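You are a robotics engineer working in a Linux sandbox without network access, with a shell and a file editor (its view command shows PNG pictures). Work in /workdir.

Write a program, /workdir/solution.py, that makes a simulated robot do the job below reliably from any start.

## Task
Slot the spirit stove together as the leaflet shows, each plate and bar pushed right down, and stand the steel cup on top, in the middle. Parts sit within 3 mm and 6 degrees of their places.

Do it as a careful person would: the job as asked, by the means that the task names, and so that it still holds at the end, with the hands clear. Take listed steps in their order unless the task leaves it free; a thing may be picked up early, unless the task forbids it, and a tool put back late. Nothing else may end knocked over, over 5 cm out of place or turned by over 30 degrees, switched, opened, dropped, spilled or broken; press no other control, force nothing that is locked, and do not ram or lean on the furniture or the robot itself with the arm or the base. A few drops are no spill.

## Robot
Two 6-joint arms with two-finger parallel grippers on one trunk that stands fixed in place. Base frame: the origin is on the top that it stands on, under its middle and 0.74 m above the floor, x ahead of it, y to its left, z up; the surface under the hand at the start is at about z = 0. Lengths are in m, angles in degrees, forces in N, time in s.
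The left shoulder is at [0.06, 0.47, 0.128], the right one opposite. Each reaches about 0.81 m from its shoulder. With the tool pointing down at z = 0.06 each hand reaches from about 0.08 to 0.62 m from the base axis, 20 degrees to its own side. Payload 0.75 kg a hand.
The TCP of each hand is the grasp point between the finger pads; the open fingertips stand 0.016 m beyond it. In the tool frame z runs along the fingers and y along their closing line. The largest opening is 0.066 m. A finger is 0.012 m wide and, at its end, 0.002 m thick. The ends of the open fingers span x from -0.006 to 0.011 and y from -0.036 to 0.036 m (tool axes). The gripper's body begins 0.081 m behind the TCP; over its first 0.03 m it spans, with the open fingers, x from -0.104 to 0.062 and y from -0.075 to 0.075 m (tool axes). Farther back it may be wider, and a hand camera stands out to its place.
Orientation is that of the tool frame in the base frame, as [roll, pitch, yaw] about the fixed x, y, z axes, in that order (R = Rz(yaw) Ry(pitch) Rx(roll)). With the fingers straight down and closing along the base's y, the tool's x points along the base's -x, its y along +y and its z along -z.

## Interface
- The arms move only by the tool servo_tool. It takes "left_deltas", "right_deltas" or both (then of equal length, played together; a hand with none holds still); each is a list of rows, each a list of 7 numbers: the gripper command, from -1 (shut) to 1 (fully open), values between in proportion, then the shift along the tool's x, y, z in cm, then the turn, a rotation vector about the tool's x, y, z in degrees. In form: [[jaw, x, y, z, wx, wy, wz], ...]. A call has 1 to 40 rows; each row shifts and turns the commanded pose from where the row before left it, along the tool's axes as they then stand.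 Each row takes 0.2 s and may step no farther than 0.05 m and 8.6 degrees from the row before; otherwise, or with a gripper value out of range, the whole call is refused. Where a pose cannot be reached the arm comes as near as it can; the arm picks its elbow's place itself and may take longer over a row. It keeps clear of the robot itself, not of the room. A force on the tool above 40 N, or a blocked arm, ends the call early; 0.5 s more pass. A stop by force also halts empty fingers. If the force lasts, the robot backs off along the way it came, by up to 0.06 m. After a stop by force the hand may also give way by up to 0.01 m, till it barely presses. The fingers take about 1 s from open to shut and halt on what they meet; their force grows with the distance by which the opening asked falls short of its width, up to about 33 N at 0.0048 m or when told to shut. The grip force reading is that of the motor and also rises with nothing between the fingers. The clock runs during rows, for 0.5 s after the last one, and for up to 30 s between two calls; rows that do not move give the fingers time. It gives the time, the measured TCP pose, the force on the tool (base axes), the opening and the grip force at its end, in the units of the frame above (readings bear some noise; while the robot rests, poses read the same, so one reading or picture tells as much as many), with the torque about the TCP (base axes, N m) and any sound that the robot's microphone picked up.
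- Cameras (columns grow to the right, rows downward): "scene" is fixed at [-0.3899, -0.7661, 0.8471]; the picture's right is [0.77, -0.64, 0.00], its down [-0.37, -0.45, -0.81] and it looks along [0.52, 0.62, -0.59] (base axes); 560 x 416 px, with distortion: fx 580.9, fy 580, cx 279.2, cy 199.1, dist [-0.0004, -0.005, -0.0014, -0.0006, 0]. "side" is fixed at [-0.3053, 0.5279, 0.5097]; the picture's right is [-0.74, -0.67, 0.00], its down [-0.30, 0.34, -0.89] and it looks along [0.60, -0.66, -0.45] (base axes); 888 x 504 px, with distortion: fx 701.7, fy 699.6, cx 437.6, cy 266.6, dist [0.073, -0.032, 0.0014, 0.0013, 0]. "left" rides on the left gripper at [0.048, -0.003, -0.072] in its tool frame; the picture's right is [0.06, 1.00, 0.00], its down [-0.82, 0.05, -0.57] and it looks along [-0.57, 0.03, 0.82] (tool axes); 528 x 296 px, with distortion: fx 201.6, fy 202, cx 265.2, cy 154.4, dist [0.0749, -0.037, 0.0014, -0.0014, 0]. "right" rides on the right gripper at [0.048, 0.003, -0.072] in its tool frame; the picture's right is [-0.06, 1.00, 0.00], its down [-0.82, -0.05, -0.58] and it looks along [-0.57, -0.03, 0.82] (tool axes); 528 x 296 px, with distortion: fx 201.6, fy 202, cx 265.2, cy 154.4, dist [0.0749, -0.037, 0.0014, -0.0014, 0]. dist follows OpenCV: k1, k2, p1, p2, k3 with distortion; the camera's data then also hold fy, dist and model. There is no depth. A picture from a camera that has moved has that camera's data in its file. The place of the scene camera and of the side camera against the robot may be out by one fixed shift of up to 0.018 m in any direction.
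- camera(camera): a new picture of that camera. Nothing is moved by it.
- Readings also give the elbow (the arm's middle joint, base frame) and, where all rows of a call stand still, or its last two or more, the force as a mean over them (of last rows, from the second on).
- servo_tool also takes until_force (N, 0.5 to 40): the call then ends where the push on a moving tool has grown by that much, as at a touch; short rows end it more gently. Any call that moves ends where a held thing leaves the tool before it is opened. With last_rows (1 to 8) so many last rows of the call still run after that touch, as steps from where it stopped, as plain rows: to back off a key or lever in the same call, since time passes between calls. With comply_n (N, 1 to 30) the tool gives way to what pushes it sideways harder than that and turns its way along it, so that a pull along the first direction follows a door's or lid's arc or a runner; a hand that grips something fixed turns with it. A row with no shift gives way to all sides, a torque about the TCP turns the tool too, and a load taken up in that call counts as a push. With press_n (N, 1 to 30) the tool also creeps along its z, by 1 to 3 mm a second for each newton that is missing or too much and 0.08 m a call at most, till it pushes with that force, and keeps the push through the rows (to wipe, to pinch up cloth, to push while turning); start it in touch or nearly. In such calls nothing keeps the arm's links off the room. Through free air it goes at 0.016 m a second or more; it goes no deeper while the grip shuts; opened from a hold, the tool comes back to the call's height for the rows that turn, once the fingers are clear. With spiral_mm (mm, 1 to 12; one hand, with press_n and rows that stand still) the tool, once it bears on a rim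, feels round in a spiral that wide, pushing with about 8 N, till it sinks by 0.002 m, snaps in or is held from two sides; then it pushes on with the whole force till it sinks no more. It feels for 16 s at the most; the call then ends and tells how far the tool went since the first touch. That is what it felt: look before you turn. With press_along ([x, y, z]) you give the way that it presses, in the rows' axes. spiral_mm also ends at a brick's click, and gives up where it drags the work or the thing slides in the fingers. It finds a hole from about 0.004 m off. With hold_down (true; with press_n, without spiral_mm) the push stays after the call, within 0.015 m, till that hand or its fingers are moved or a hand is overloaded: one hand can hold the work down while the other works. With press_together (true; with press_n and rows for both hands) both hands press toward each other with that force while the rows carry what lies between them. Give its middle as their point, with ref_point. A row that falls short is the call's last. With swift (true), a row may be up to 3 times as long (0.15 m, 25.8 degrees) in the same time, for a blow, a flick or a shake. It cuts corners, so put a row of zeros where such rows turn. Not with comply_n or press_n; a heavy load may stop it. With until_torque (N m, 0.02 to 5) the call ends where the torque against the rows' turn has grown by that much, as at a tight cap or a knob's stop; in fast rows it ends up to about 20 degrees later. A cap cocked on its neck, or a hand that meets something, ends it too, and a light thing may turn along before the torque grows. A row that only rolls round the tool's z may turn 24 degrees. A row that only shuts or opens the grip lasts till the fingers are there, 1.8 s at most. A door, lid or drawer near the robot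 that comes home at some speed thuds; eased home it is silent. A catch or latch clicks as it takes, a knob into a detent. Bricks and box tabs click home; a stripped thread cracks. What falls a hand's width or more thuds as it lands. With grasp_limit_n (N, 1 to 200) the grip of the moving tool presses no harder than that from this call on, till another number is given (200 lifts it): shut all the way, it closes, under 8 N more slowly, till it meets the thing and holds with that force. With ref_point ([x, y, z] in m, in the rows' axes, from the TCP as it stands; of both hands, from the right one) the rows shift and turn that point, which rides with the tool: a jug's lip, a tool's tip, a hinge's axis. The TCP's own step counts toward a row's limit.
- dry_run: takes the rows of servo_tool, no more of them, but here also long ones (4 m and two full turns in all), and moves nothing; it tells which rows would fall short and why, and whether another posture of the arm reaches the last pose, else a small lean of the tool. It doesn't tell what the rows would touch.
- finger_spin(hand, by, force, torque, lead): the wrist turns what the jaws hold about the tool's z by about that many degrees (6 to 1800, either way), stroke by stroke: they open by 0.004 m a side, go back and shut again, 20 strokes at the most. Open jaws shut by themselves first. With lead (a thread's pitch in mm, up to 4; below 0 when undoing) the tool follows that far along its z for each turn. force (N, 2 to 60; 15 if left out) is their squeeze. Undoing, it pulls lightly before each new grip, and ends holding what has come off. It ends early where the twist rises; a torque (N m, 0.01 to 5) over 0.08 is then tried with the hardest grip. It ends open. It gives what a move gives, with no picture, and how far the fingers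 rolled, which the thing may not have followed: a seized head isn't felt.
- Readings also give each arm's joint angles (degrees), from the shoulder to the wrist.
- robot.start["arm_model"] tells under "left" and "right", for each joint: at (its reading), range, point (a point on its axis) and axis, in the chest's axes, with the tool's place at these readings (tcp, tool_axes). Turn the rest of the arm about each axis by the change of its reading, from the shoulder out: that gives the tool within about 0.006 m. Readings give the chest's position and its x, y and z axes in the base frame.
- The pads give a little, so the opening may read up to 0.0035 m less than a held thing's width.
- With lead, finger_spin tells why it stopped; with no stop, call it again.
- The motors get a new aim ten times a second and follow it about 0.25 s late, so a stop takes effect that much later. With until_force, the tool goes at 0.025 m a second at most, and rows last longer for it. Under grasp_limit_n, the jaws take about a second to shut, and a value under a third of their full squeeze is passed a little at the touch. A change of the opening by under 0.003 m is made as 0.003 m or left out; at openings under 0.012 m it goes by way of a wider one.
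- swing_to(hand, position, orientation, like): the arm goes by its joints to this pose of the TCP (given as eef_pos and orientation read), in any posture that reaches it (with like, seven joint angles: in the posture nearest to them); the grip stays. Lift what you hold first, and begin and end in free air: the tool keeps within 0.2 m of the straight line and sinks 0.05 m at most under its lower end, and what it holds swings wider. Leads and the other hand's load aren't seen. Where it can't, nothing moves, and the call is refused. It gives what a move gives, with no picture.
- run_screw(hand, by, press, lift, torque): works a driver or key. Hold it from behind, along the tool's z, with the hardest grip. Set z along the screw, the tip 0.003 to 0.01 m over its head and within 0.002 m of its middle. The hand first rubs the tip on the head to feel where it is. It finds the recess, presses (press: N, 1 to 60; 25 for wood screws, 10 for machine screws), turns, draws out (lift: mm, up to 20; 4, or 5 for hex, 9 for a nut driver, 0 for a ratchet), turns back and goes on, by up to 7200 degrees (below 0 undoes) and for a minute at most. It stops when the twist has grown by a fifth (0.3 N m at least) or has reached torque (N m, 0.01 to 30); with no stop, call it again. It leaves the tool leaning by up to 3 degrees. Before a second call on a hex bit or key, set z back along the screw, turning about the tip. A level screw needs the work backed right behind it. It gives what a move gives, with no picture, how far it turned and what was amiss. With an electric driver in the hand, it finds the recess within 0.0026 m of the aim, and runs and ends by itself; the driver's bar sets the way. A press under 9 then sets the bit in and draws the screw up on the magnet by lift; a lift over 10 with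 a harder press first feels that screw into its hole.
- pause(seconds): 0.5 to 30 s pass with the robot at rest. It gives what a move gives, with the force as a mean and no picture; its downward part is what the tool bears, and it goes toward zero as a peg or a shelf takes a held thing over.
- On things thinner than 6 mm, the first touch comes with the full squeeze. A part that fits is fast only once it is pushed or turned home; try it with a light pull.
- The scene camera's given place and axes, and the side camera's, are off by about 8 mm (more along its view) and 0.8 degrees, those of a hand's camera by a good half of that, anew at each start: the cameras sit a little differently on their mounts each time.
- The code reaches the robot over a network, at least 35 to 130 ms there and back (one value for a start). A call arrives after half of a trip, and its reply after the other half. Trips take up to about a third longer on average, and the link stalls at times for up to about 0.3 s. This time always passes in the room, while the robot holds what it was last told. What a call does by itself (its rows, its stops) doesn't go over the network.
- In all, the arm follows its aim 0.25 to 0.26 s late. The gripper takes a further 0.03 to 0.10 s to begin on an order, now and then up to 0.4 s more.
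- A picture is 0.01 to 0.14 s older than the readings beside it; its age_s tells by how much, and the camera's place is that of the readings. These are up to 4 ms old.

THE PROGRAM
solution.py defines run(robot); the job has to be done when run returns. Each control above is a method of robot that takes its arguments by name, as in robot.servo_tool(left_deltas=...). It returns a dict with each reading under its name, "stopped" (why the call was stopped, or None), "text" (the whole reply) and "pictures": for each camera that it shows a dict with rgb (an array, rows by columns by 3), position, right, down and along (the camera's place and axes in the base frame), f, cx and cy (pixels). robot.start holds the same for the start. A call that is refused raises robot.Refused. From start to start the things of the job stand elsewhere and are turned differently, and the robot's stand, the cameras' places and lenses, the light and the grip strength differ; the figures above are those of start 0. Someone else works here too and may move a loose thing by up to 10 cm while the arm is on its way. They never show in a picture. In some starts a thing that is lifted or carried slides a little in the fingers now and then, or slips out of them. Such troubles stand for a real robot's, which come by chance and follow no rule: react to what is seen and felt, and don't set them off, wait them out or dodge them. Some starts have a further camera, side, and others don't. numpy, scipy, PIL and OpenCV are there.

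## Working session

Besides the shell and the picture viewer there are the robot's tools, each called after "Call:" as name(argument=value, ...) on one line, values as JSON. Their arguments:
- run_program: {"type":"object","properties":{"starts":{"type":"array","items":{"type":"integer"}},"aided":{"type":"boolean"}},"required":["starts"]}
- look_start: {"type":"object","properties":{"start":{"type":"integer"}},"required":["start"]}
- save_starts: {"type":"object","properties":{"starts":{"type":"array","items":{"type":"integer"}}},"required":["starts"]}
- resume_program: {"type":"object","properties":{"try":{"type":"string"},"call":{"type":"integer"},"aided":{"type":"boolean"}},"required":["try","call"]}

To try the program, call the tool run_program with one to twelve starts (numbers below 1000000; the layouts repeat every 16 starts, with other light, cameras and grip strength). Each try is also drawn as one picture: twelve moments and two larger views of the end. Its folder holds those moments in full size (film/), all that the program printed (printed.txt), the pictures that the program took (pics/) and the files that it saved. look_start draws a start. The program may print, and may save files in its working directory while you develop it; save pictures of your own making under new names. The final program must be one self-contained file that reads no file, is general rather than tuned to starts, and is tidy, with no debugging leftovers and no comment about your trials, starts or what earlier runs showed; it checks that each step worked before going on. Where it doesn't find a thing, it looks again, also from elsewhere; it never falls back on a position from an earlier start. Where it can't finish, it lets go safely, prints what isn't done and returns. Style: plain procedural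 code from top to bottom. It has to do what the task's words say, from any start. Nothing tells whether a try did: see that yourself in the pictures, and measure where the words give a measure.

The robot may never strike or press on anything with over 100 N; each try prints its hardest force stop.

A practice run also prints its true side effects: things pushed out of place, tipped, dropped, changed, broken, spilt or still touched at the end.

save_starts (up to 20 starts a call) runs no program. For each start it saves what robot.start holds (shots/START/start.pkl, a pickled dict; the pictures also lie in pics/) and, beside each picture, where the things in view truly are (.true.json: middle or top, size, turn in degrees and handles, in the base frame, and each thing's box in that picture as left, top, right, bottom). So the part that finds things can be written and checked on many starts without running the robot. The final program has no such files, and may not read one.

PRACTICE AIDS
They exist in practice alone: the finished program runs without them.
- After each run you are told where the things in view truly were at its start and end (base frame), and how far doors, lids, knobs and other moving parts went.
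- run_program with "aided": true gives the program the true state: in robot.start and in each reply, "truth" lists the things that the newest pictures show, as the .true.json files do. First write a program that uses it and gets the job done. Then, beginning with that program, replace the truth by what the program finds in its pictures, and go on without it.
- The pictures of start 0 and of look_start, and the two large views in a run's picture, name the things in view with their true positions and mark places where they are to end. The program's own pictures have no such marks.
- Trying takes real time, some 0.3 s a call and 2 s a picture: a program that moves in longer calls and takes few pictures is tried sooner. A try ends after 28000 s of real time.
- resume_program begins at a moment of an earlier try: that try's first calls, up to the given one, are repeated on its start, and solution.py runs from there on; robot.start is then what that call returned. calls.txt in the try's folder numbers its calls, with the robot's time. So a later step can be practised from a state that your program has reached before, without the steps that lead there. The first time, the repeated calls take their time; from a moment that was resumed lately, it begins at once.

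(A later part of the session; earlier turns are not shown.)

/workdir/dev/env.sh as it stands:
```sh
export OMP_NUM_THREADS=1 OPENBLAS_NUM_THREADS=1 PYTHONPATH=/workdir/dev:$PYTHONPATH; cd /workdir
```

View /workdir/v/a.png

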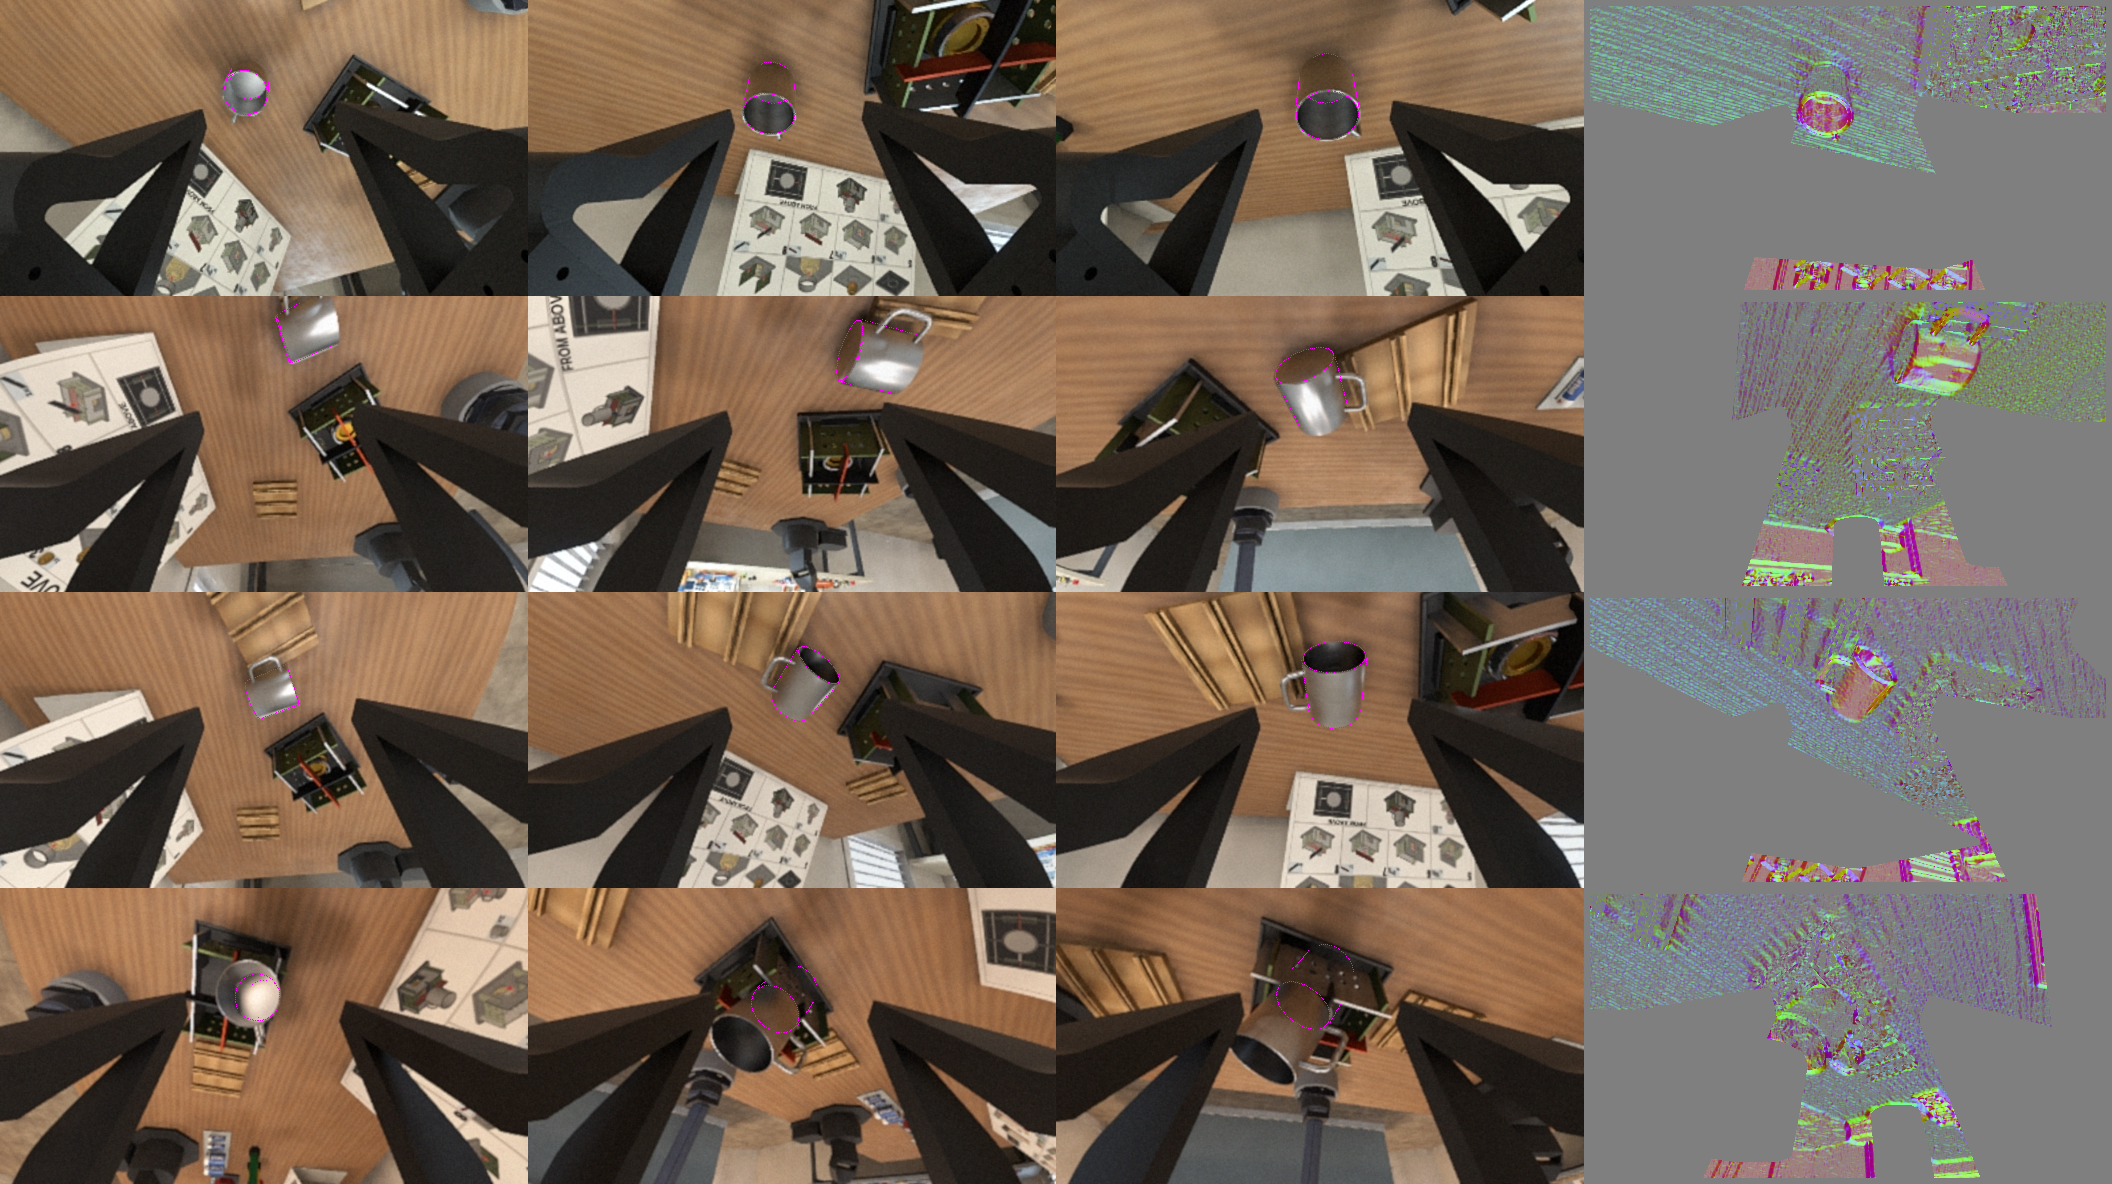

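```bash
cd /workdir; . dev/env.sh; cat dev/build.sh; wc -l src/*.py
```

```text
#!/bin/bash
cd /workdir; cat src/[a-f]_*.py > solution.py
[ -n "$1" ] && cat dev/hook.py >> solution.py
[ -n "$1" ] && [ "$1" != dev ] && cat dev/$1.py >> solution.py
python3 -m py_compile solution.py && rm -rf __pycache__; wc -l solution.py
  228 src/a_geometry.py
  188 src/b_belief.py
  435 src/c_vision.py
  297 src/d_motion.py
  175 src/e_plan.py
  474 src/f_job.py
 1797 total
```

```bash
cd /workdir; cat src/f_*.py
```

```text
# ---------------------------------------------------------------- looking round

GRIPPED = spread(np.array([0.4, 1, 0.3]), np.array([1, 0.3, 1]))
SLID = spread(np.array([0.3, 4, 0.2]), np.array([2.5, 0.15, 2.5]))
SEATED = spread(0.8, 0.7)
STANDING = spread(0.2, np.array([1.5, 1.5, 0.3]))


def free_hands():
    return [hand for hand in HANDS if not load_of(hand)]


def overview(sideways):
    """Photographs the table from above with the hands that are free."""
    shots = []
    for hand in free_hands():
        park(OTHER[hand])
        ARMS[hand]['opening'] = 66
        for x, tilt in ((160, -6), (215, -3), (275, 0), (340, 6)):
            y = sideways if hand == 'left' else 80 - sideways
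            q = readings_for(hand, pose(x, y, 300, pitch=(180 - tilt) * DEG))
            if in_range(q):
                travel(hand, q)
                shots.append(look(hand))
    return shots


def find(names, shots):
    """Looks for these things in the pictures, and takes more from other places while any is not found."""
    for sideways in (330, 130, 230, None):
        names = [name for name in names if not detect(shots, name)]
        if not names:
            return
        if sideways:
            shots += overview(sideways)
    raise Setback('cannot find the ' + ', '.join(names))


def check_place(shot, name):
    """Measures a thing that stands on the table. It is a setback if it is not there any more."""
    if not measure(shot, name, PUSHED):
        detect([shot], name)
        STATE['missing'].append(name)
        raise Setback(f'the {name} is not where it was')


def settle(shots, cov, mounts):
    """Goes over the pictures afresh, from the first uncertainty, so that early guesses leave no trace."""
    fits = []
    for shot in shots:
        age_belief(shot['joints'])
        fits.append([best_fit(shot, name, spread(0.5, 3)) for name in LOOSE])
    for _ in range(2):
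        errors = np.concatenate([ARMS[hand]['error'] for hand in HANDS])
        STATE['cov'] = cov.copy()
        for hand in HANDS:
            THINGS[hand + ' camera']['pose'] = mounts[hand]
        for name in LOOSE:
            assign(name, None, pose(*where(name)[:2, 3], yaw=yaw_of(where(name))), ON_TABLE)
        for shot, some in zip(shots, fits):
            age_belief(shot['joints'])
            for fit in some:
                if fit['share'] > ENOUGH:
                    absorb(fit, min(fit['share'] / 0.65, 1) ** 4 / (1 + (fit['surprise'] / 25) ** 2))
        shift_belief(-STATE['cov'][:, :24] @ np.linalg.pinv(cov[:24, :24]) @ errors)


def first_look(shots):
    """Takes the first pictures, and finds the fingers in them."""
    shots[:] = overview(230)
    for hand in HANDS:
        own = [shot for shot in shots if shot['hand'] == hand]
        ARMS[hand]['lens'] = own[0]
        if not find_fingers(own):
            raise Setback(f'the {hand} camera does not show the fingers')
    return True


def survey(shots, cov, mounts):
    """Finds the things, and learns the arms' errors from pictures of them from several sides."""
    find(LOOSE, shots)
    for hand, views in (('right', (('pan', 55), ('pan', 35), ('second rack', 60), ('cup', 70))),
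                        ('left', (('pan', 55), ('pan', 35), ('first rack', 60)))):
        park(OTHER[hand])
        for name, steepness in views:
            shots.append(look(go_and_watch([hand], name, steepness)))
            if not measure(shots[-1], name, PUSHED * 2):
                detect(shots[-1:], name)
    for _ in range(2):
        settle(shots, cov, mounts)
    STATE['handle'] = sum(map(handle_votes, shots))
    return True


# ---------------------------------------------------------------- taking and passing

def in_jaws(name, cov):
    """The covariance of a held thing's pose for that much play at the fingertips. Only flat faces sit surely."""
    unsure = ARMS[holder_of(name)]['grip']['span'] > 3
    return about(inv(THINGS[name]['pose']) @ pose(*PINCH), cov) + unsure * spread(1.5, 1)


def close_in(hand, goal, way, distances):
    """Brings the open gripper to a pose along a direction, stopping at these distances to correct."""
    pushes = []
    for distance, slant, short in zip((*distances, 0, 0, 0, 0), (0.6, 1.2, 1.8, 3, 3, 3, 3), (0, 0, 0, 2, 2, 3, 4)):
        bring(hand, pose(*-way * distance) @ goal, PINCH, slant)
        pushes.append(ARMS[hand]['push'])
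        if pushes[-1] > max(pushes[0], 5) + 14:
            raise Setback(f'the {hand} fingers met something')
        miss = moved(goal - where(hand + ' gripper'), PINCH)
        if distance == 0 and miss @ way < short and norm(miss) < 4.5:
            return
    raise Setback(f'the {hand} fingers did not get to their place')


def feel_down(hand, way):
    """Sinks the fingertips a little farther, until they bear on what a flat part lies on."""
    before = min(ARMS[hand]['push'], 7)
    for _ in range(3):
        if ARMS[hand]['push'] < before + 4:
            nudge(hand, PINCH, way * 1.7)


def grasp(hand, name, grip):
    """Shuts the jaws on a thing, which they bring into their middle plane. If they catch the rack's rails, it grips higher."""
    arm, pinch = ARMS[hand], pose(*PINCH)
    arm['grip'] = grip
    set_jaws(hand, 0)
    if 9 < arm['width'] < 16 and grip['span'] == 3 and not grip['skew'] and not holder_of(name):
        set_jaws(hand, grip['opening'])
        steer(hand, raised(where(hand + ' gripper'), 4))
        set_jaws(hand, 0)
    width = arm['width']
    if not holds(hand) or width > grip['span'] + 2.5 + abs(grip['skew']) / 3:
        set_jaws(hand, grip['opening'])
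        if not holder_of(name):
            note_astray(name, middle_of(name))
        raise Setback(f'the jaws shut to {width:.0f} mm on the {name}')
    slip = twist_of(inv(where(hand + ' gripper') @ pinch) @ where(name) @ grip['open'] @ pinch)
    assign(name, hand + ' gripper', pinch @ displaced(slip * (0, 1, 0, 1, 0, 1)) @ inv(grip['shut'] @ pinch), 0)
    loosen(name, in_jaws(name, GRIPPED))
    THINGS[name]['astray'] = False


def take(hand, name, grip):
    """Lifts a thing from the table, its rack or the pan."""
    thing = THINGS[name]
    base = thing['on']
    planned = best_taking(hand, name, grip, surroundings((name,) + RESTS_ON.get(name, ())))[1]
    reframe(name, inv(where(name)) @ planned)
    handle, way = handle_direction(), way_in(name, planned @ grip['open'])
    corners = moved(planned, thing['shape']['edges'][:, 0])
    above = min(((moved(planned @ grip['open'], PINCH) - corners) @ way).max(), 22)
    ARMS[hand]['opening'] = 66
    travel(hand, readings_for(hand, pose(*-way * 50) @ planned @ grip['open'] @ pose(z=-25)))
    for height in (above + 22, None):
        shot = look(hand)
        if base or not thing['astray']:
            check_place(shot, base or name)
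        if thing['astray']:
            measure(shot, name, SHIFTED / 4)
        elif name == 'cup' and not base:
            STATE['handle'] += handle_votes(shot)
        if norm((where(name) - planned)[:3, 3]) > 20 or np.cos(handle_direction() - handle) < 0.9:
            raise Setback(f'the {name} has been moved')
        if height:
            ARMS[hand]['opening'] = grip['opening']
            steer(hand, pose(*-way * height) @ where(name) @ grip['open'])
    close_in(hand, where(name) @ grip['open'], way, (above + 12, above + 4, above / 2))
    if grip['span'] > 3 and not is_round(name):
        feel_down(hand, way)
    thing['taken at'] = middle_of(name)
    grasp(hand, name, grip)
    if base:
        loosen(base, PUSHED)
    draw_off(hand, rise_for(name, base))


def pass_over(giver, name, grip):
    """The other hand takes the plate in mid-air."""
    taker = OTHER[giver]
    travel(giver, meeting_place(giver, name, grip))
    loosen(name, in_jaws(name, SLID))
    for steepness in (25, 45):
        if not measure(look(go_and_watch([taker], name, steepness)), name, in_jaws(name, SLID)):
            raise Setback(f'the {name} is not seen in the {giver} hand')
    ARMS[taker]['opening'] = grip['opening']
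    goal = where(name) @ grip['open']
    travel(taker, readings_for(taker, goal @ pose(z=-70)))
    close_in(taker, goal, goal[:3, 2], (45, 28, 12))
    THINGS[name]['taken at'] = middle_of(name)
    grasp(taker, name, grip)
    set_jaws(giver, ARMS[giver]['grip']['opening'])
    draw_off(giver, 55, -where(giver + ' gripper')[:3, 2])


# ---------------------------------------------------------------- setting down

def gripper_for(name, T):
    return T @ inv(THINGS[name]['pose'])


def offset(name, goal):
    """How far the thing's corners are from a pose at the most, sideways and upward."""
    x, y, z = THINGS[name]['shape']['size'] * ((0.7, 0.7, 1) if is_round(name) else 1)
    miss = moved(where(name) - goal, grid((-x, x), (-y, y), (0, z)))
    return norm(miss[:, :2], axis=1).max(), miss[:, 2].max()


def watch(hand, name, base, slack):
    """Measures a thing and what it goes onto in one picture. False if the thing is not seen."""
    shot = look(hand)
    if base:
        check_place(shot, base)
    return measure(shot, name, slack)


def watch_closely(hand, name, base, slack):
    """Watches with the other hand and with the hand's own camera, which has only round things well in view
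    and from which the cup hides the stove."""
    seen = watch(OTHER[hand], name, base, slack)
    shot = look(hand)
    if base and name != 'cup':
        measure(shot, base, PUSHED)
    return (is_round(name) and measure(shot, name, slack)) or seen


def lower_until_pressed(hand, name, seat, gain):
    """Lowers the held thing toward its seat, keeping it in line, until it bears firmly, and eases off again."""
    arm, foot, free, ahead = ARMS[hand], THINGS[name]['pose'][:3, 3], [4], 0
    force, floor = (5, 0.4) if is_round(name) else (12, -4)
    while ahead < 30:
        miss, push = (where(name) - seat)[:3, 3], arm['push'] - np.median(free[-3:])
        if push > force or miss[2] < floor:
            break
        step = 8 if ENTRY[name] > 70 and ahead < 2 and 16 < miss[2] % 38 < 32 else 3
        if is_round(name):
            step = min(miss[2] + 1, 3)
        back = gain * (push < 4)
        nudge(hand, foot, np.r_[(miss + arm['lag'])[:2] * -back, -step], twist_of(seat @ inv(where(name)))[:3] * back / 2, 4)
        gone = miss[2] - (where(name) - seat)[2, 3]
        ahead = ahead + step - gone if gone < 0.4 * step else 0
        if gone > 0.6 * step:
            free.append(np.clip(arm['push'], 2, 12))
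    nudge(hand, foot, (0, 0, max(arm['push'] - np.median(free[-3:]), 0) / 2.2))


def push_home(hand, name, base, place):
    """Pushes the held thing right down, and once more if it is not quite there."""
    for gain, tolerance in ((0.75, 2.8), (0, 4.5)):
        lower_until_pressed(hand, name, where(base) @ place, gain)
        watch_closely(hand, name, base, in_jaws(name, SLID))
        aside, above = offset(name, where(base) @ place)
        if aside > 6 or above > 12:
            break
        if above < tolerance:
            return
    raise Setback(f'the {name} does not go down')


def set_down(hand, name, base, place):
    """Puts the held thing into a place on the base (None: the table), pushes it home and lets go."""
    entry = ENTRY[name] if base == 'pan' else 9 if base else 0
    cost, seat = best_setting(hand, name, where(base) @ place, present_grip(hand), entry + 35, surroundings(RESTS_ON.get(name, ())))
    if cost == np.inf:
        raise Setback(f'the {hand} hand cannot set the {name} down')
    place = THINGS[name]['seat'] = inv(where(base)) @ seat
    travel(hand, readings_for(hand, gripper_for(name, raised(seat, entry + 48))))
    steer(hand, gripper_for(name, raised(seat, entry + 30)))
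    loosen(name, in_jaws(name, SLID) / 2)
    go_and_watch([OTHER[hand]], name, below=14 + entry / 2)
    for height, slant in ((20, 0.7), (13, 1.5), (7, 2.5)):
        if not watch_closely(hand, name, base, in_jaws(name, SLID)):
            raise Setback(f'the {name} is not seen over its place')
        if norm((where(base) @ place - seat)[:3, 3]) > 20:
            raise Setback(f'the {base} has been moved')
        goal = gripper_for(name, raised(where(base) @ place, entry + height))
        bring(hand, goal, THINGS[name]['pose'][:3, 3], slant + is_round(name))
    push_home(hand, name, base, place)
    assign(name, base, place, STANDING if name == 'cup' or not base else SEATED)
    set_jaws(hand, ARMS[hand]['grip']['opening'])
    draw_off(hand, 60)
    if name == 'cup' and not base:
        STATE['handle'] = sum(handle_votes(look(camera)) for camera in HANDS)
    if not watch_closely(hand, name, base, SHIFTED):
        STATE['missing'].append(name)
        raise Setback(f'the {name} is not seen in its place')


def in_place(name, tolerance):
    offs = [twist_of(inv(seat) @ THINGS[name]['pose']) for seat in alike(name, THINGS[name]['seat'])]
    return any(norm(off[3:]) < tolerance and norm(off[:2 if is_round(name) else 3]) < 2 * tolerance * DEG for off in offs)


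# ---------------------------------------------------------------- setbacks

def draw_clear(hand):
    """Draws a hand up, or else back, until it and its load are free of the things and of the other hand."""
    balls, boxes, start = present_balls(hand), surroundings(), where(hand + ' gripper')
    ways = [UP] if load_of(hand) else [UP, -start[:3, 2]]
    for length, way in [(length, way) for length in (0, 25, 50, 75, 100) for way in ways]:
        there = balls + np.r_[way * length, 0]
        if gap_to_boxes(there, boxes) > 14 and (load_of(hand) or gap_between(there, present_balls(OTHER[hand])) > 8):
            break
    else:
        length, way = 50, UP
    if length and in_range(readings_for(hand, pose(*way * length) @ start)):
        draw_off(hand, length, way)


def note_astray(name, near):
    """Notes that a part lies somewhere near a point, in any way, and has to be looked for."""
    assign(name, None, pose(*near[:2]), 0)
    THINGS[name]['astray'] = True
    STATE['missing'].append(name)


def find_astray(name):
    """Looks for a part from several sides and ever closer, until two searches agree, and measures how it lies."""
    near, shots = middle_of(name), []
    note_astray(name, near)
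    for steepness, distance in ((70, 340), (55, 300), (60, 230), (45, 190), (65, 190), (40, 230)):
        shots.append(look(go_and_watch(free_hands(), name, steepness, distance)))
        before = middle_of(name)
        for base in BASES:
            measure(shots[-1], base, PUSHED)
        if len(shots) > 1 and search(shots, name, near) > 0.16 and len(shots) > 3 and norm(middle_of(name) - before) < 8:
            break
    else:
        note_astray(name, near)
        return False
    if name == 'flame ring' and where(name)[2, 2] < 0:
        reframe(name, pose(z=16, pitch=np.pi))
    if is_round(name) and where(name)[2, 2] > 0.985 and where(name)[2, 3] < 4:
        assign(name, None, pose(*middle_of(name)[:2]), STANDING + PUSHED)
        THINGS[name]['astray'] = False
    for shot in shots[::-1]:
        measure(shot, name, SHIFTED / 4 if THINGS[name]['astray'] else PUSHED)
    on_pan = inv(where('pan')) @ where(name)
    if on_pan[2, 2] > 0.9 and np.abs(on_pan[:2, 3]).max() < 65:
        assign(name, 'pan', on_pan, SEATED)
    if name == 'cup':
        STATE['handle'] = sum(map(handle_votes, shots))
    return True


def scan(name):
    """Searches the whole table for a part that has gone far, and notes where it seems to be."""
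    shots, finds = overview(280), []
    for spot in grid((170, 290, 410), np.linspace(-STATE['extent'][2], STATE['extent'][1], 6), 0):
        own = [shot for shot in shots if (shot['hand'] == 'left') == (spot[1] > 40)]
        finds.append((search(own or shots, name, spot), middle_of(name)))
    note_astray(name, max(finds, key=lambda entry: entry[0])[1])


def look_again(name):
    """Looks for a thing round its last place, as it should stand and then as it may lie, and last over the whole table."""
    if name in LOOSE and not THINGS[name]['on'] and not THINGS[name]['astray']:
        shots = []
        for steepness in (70, 55, 70):
            shots.append(look(go_and_watch(free_hands(), name, steepness, 320)))
            if measure(shots[-1], name, PUSHED) or detect(shots, name):
                return
    if name in BASES:
        find([name], [])
    elif not find_astray(name):
        scan(name)
        if not find_astray(name):
            raise Setback(f'the {name} is lost')


def recover():
    """After a setback: frees the hands, draws them clear and finds what has gone astray."""
    note(STATE['robot'].pause(seconds=0.5))
    for hand in HANDS:
        if load_of(hand) and not holds(hand):
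            name = load_of(hand)[0]
            note_astray(name, 0.7 * middle_of(name) + 0.3 * THINGS[name]['taken at'])
    for hand in free_hands():
        if ARMS[hand]['opening'] == 0:
            set_jaws(hand, min(ARMS[hand]['width'] + 23, 66))
    for hand in sorted(HANDS, key=lambda hand: hand not in free_hands()):
        draw_clear(hand)
    while STATE['missing']:
        name = STATE['missing'][-1]
        look_again(name)
        STATE['missing'] = [other for other in STATE['missing'] if other != name]


def keep_trying(tries, step, *details):
    """Repeats a step until it reports that it is done. Each round starts from what is known then."""
    STATE['setbacks'] = 0
    for _ in range(tries):
        try:
            if STATE['upset']:
                recover()
                STATE['upset'] = False
            if step(*details):
                return True
        except Setback as setback:
            print('Setback:', setback)
            STATE.update(upset=True, setbacks=STATE['setbacks'] + 1)
    return False


def leave_off():
    """Puts down what is still held, a plate in its rack if possible, and takes the hands away."""
    for hand in HANDS:
        if load_of(hand):
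            name = load_of(hand)[0]
            set_down(hand, name, *(THINGS[name].pop('home', None) or (None, free_spot(hand, name))))
    for hand in HANDS:
        park(hand)
    return True


# ---------------------------------------------------------------- the job

def advance(name, place):
    """Does the next step toward having a part in its place on the pan. True once it is seen to be there."""
    thing, holder = THINGS[name], holder_of(name)
    thing.setdefault('seat', place)
    if thing['on'] == 'pan':
        tolerance = 1.5 if name == 'cup' else 2.3
        for steepness in (30, 50):
            if not in_place(name, tolerance - 0.5):
                watch(go_and_watch(HANDS, name, steepness), name, 'pan', SHIFTED)
        if in_place(name, tolerance):
            return True
    cost, chain = plan(name, where('pan') @ place)
    if cost == np.inf:
        raise Setback(f'no arm reaches the {name} and its place')
    if not holder:
        take(chain[0][0], name, chain[0][1])
    elif len(chain) == 1:
        set_down(holder, name, 'pan', place)
    elif is_round(name):
        set_down(holder, name, None, free_spot(holder, name))
    else:
        pass_over(holder, name, chain[1][1])
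    return False


def share_seats(names, places):
    """Shares the like places on the pan among the parts, as suits the arms."""
    def cost(order):
        return sum(min(plan(name, where('pan') @ place)[0], 99) for name, place in zip(names, order))
    return zip(names, min(places, places[::-1], key=cost) if len(places) > 1 else places)


def run(robot):
    steps = [(['burner'], [pose(z=6)]),
             (['flame ring'], [pose(z=36)]),
             (['first side plate', 'second side plate'], [pose(0, y, 6) for y in (-60, 60)]),
             (['vent plate', 'door plate'], [pose(x, 0, 6, 90 * DEG) for x in (-50, 50)]),
             (['long bar'], [pose(z=68, yaw=90 * DEG)]),
             (['short bar'], [pose(z=68)]),
             (['cup'], [pose(z=94)])]
    undone = [name for names, _ in steps for name in names]
    set_up(robot)
    shots = []
    going = keep_trying(3, first_look, shots)
    mounts = {hand: THINGS[hand + ' camera']['pose'] for hand in HANDS}
    going = going and keep_trying(2, survey, shots, STATE['cov'].copy(), mounts)
    for names, places in steps:
        for name, place in share_seats(names, places) if going else ():
            going = going and keep_trying(14, advance, name, place)
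            if going:
                undone.remove(name)
    STATE['missing'] = []
    if not keep_trying(4, leave_off):
        print('The hands could not be freed and taken away.')
    print('Not done: ' + ', '.join(undone) if undone else 'The stove is put together and the cup stands on it.')
```

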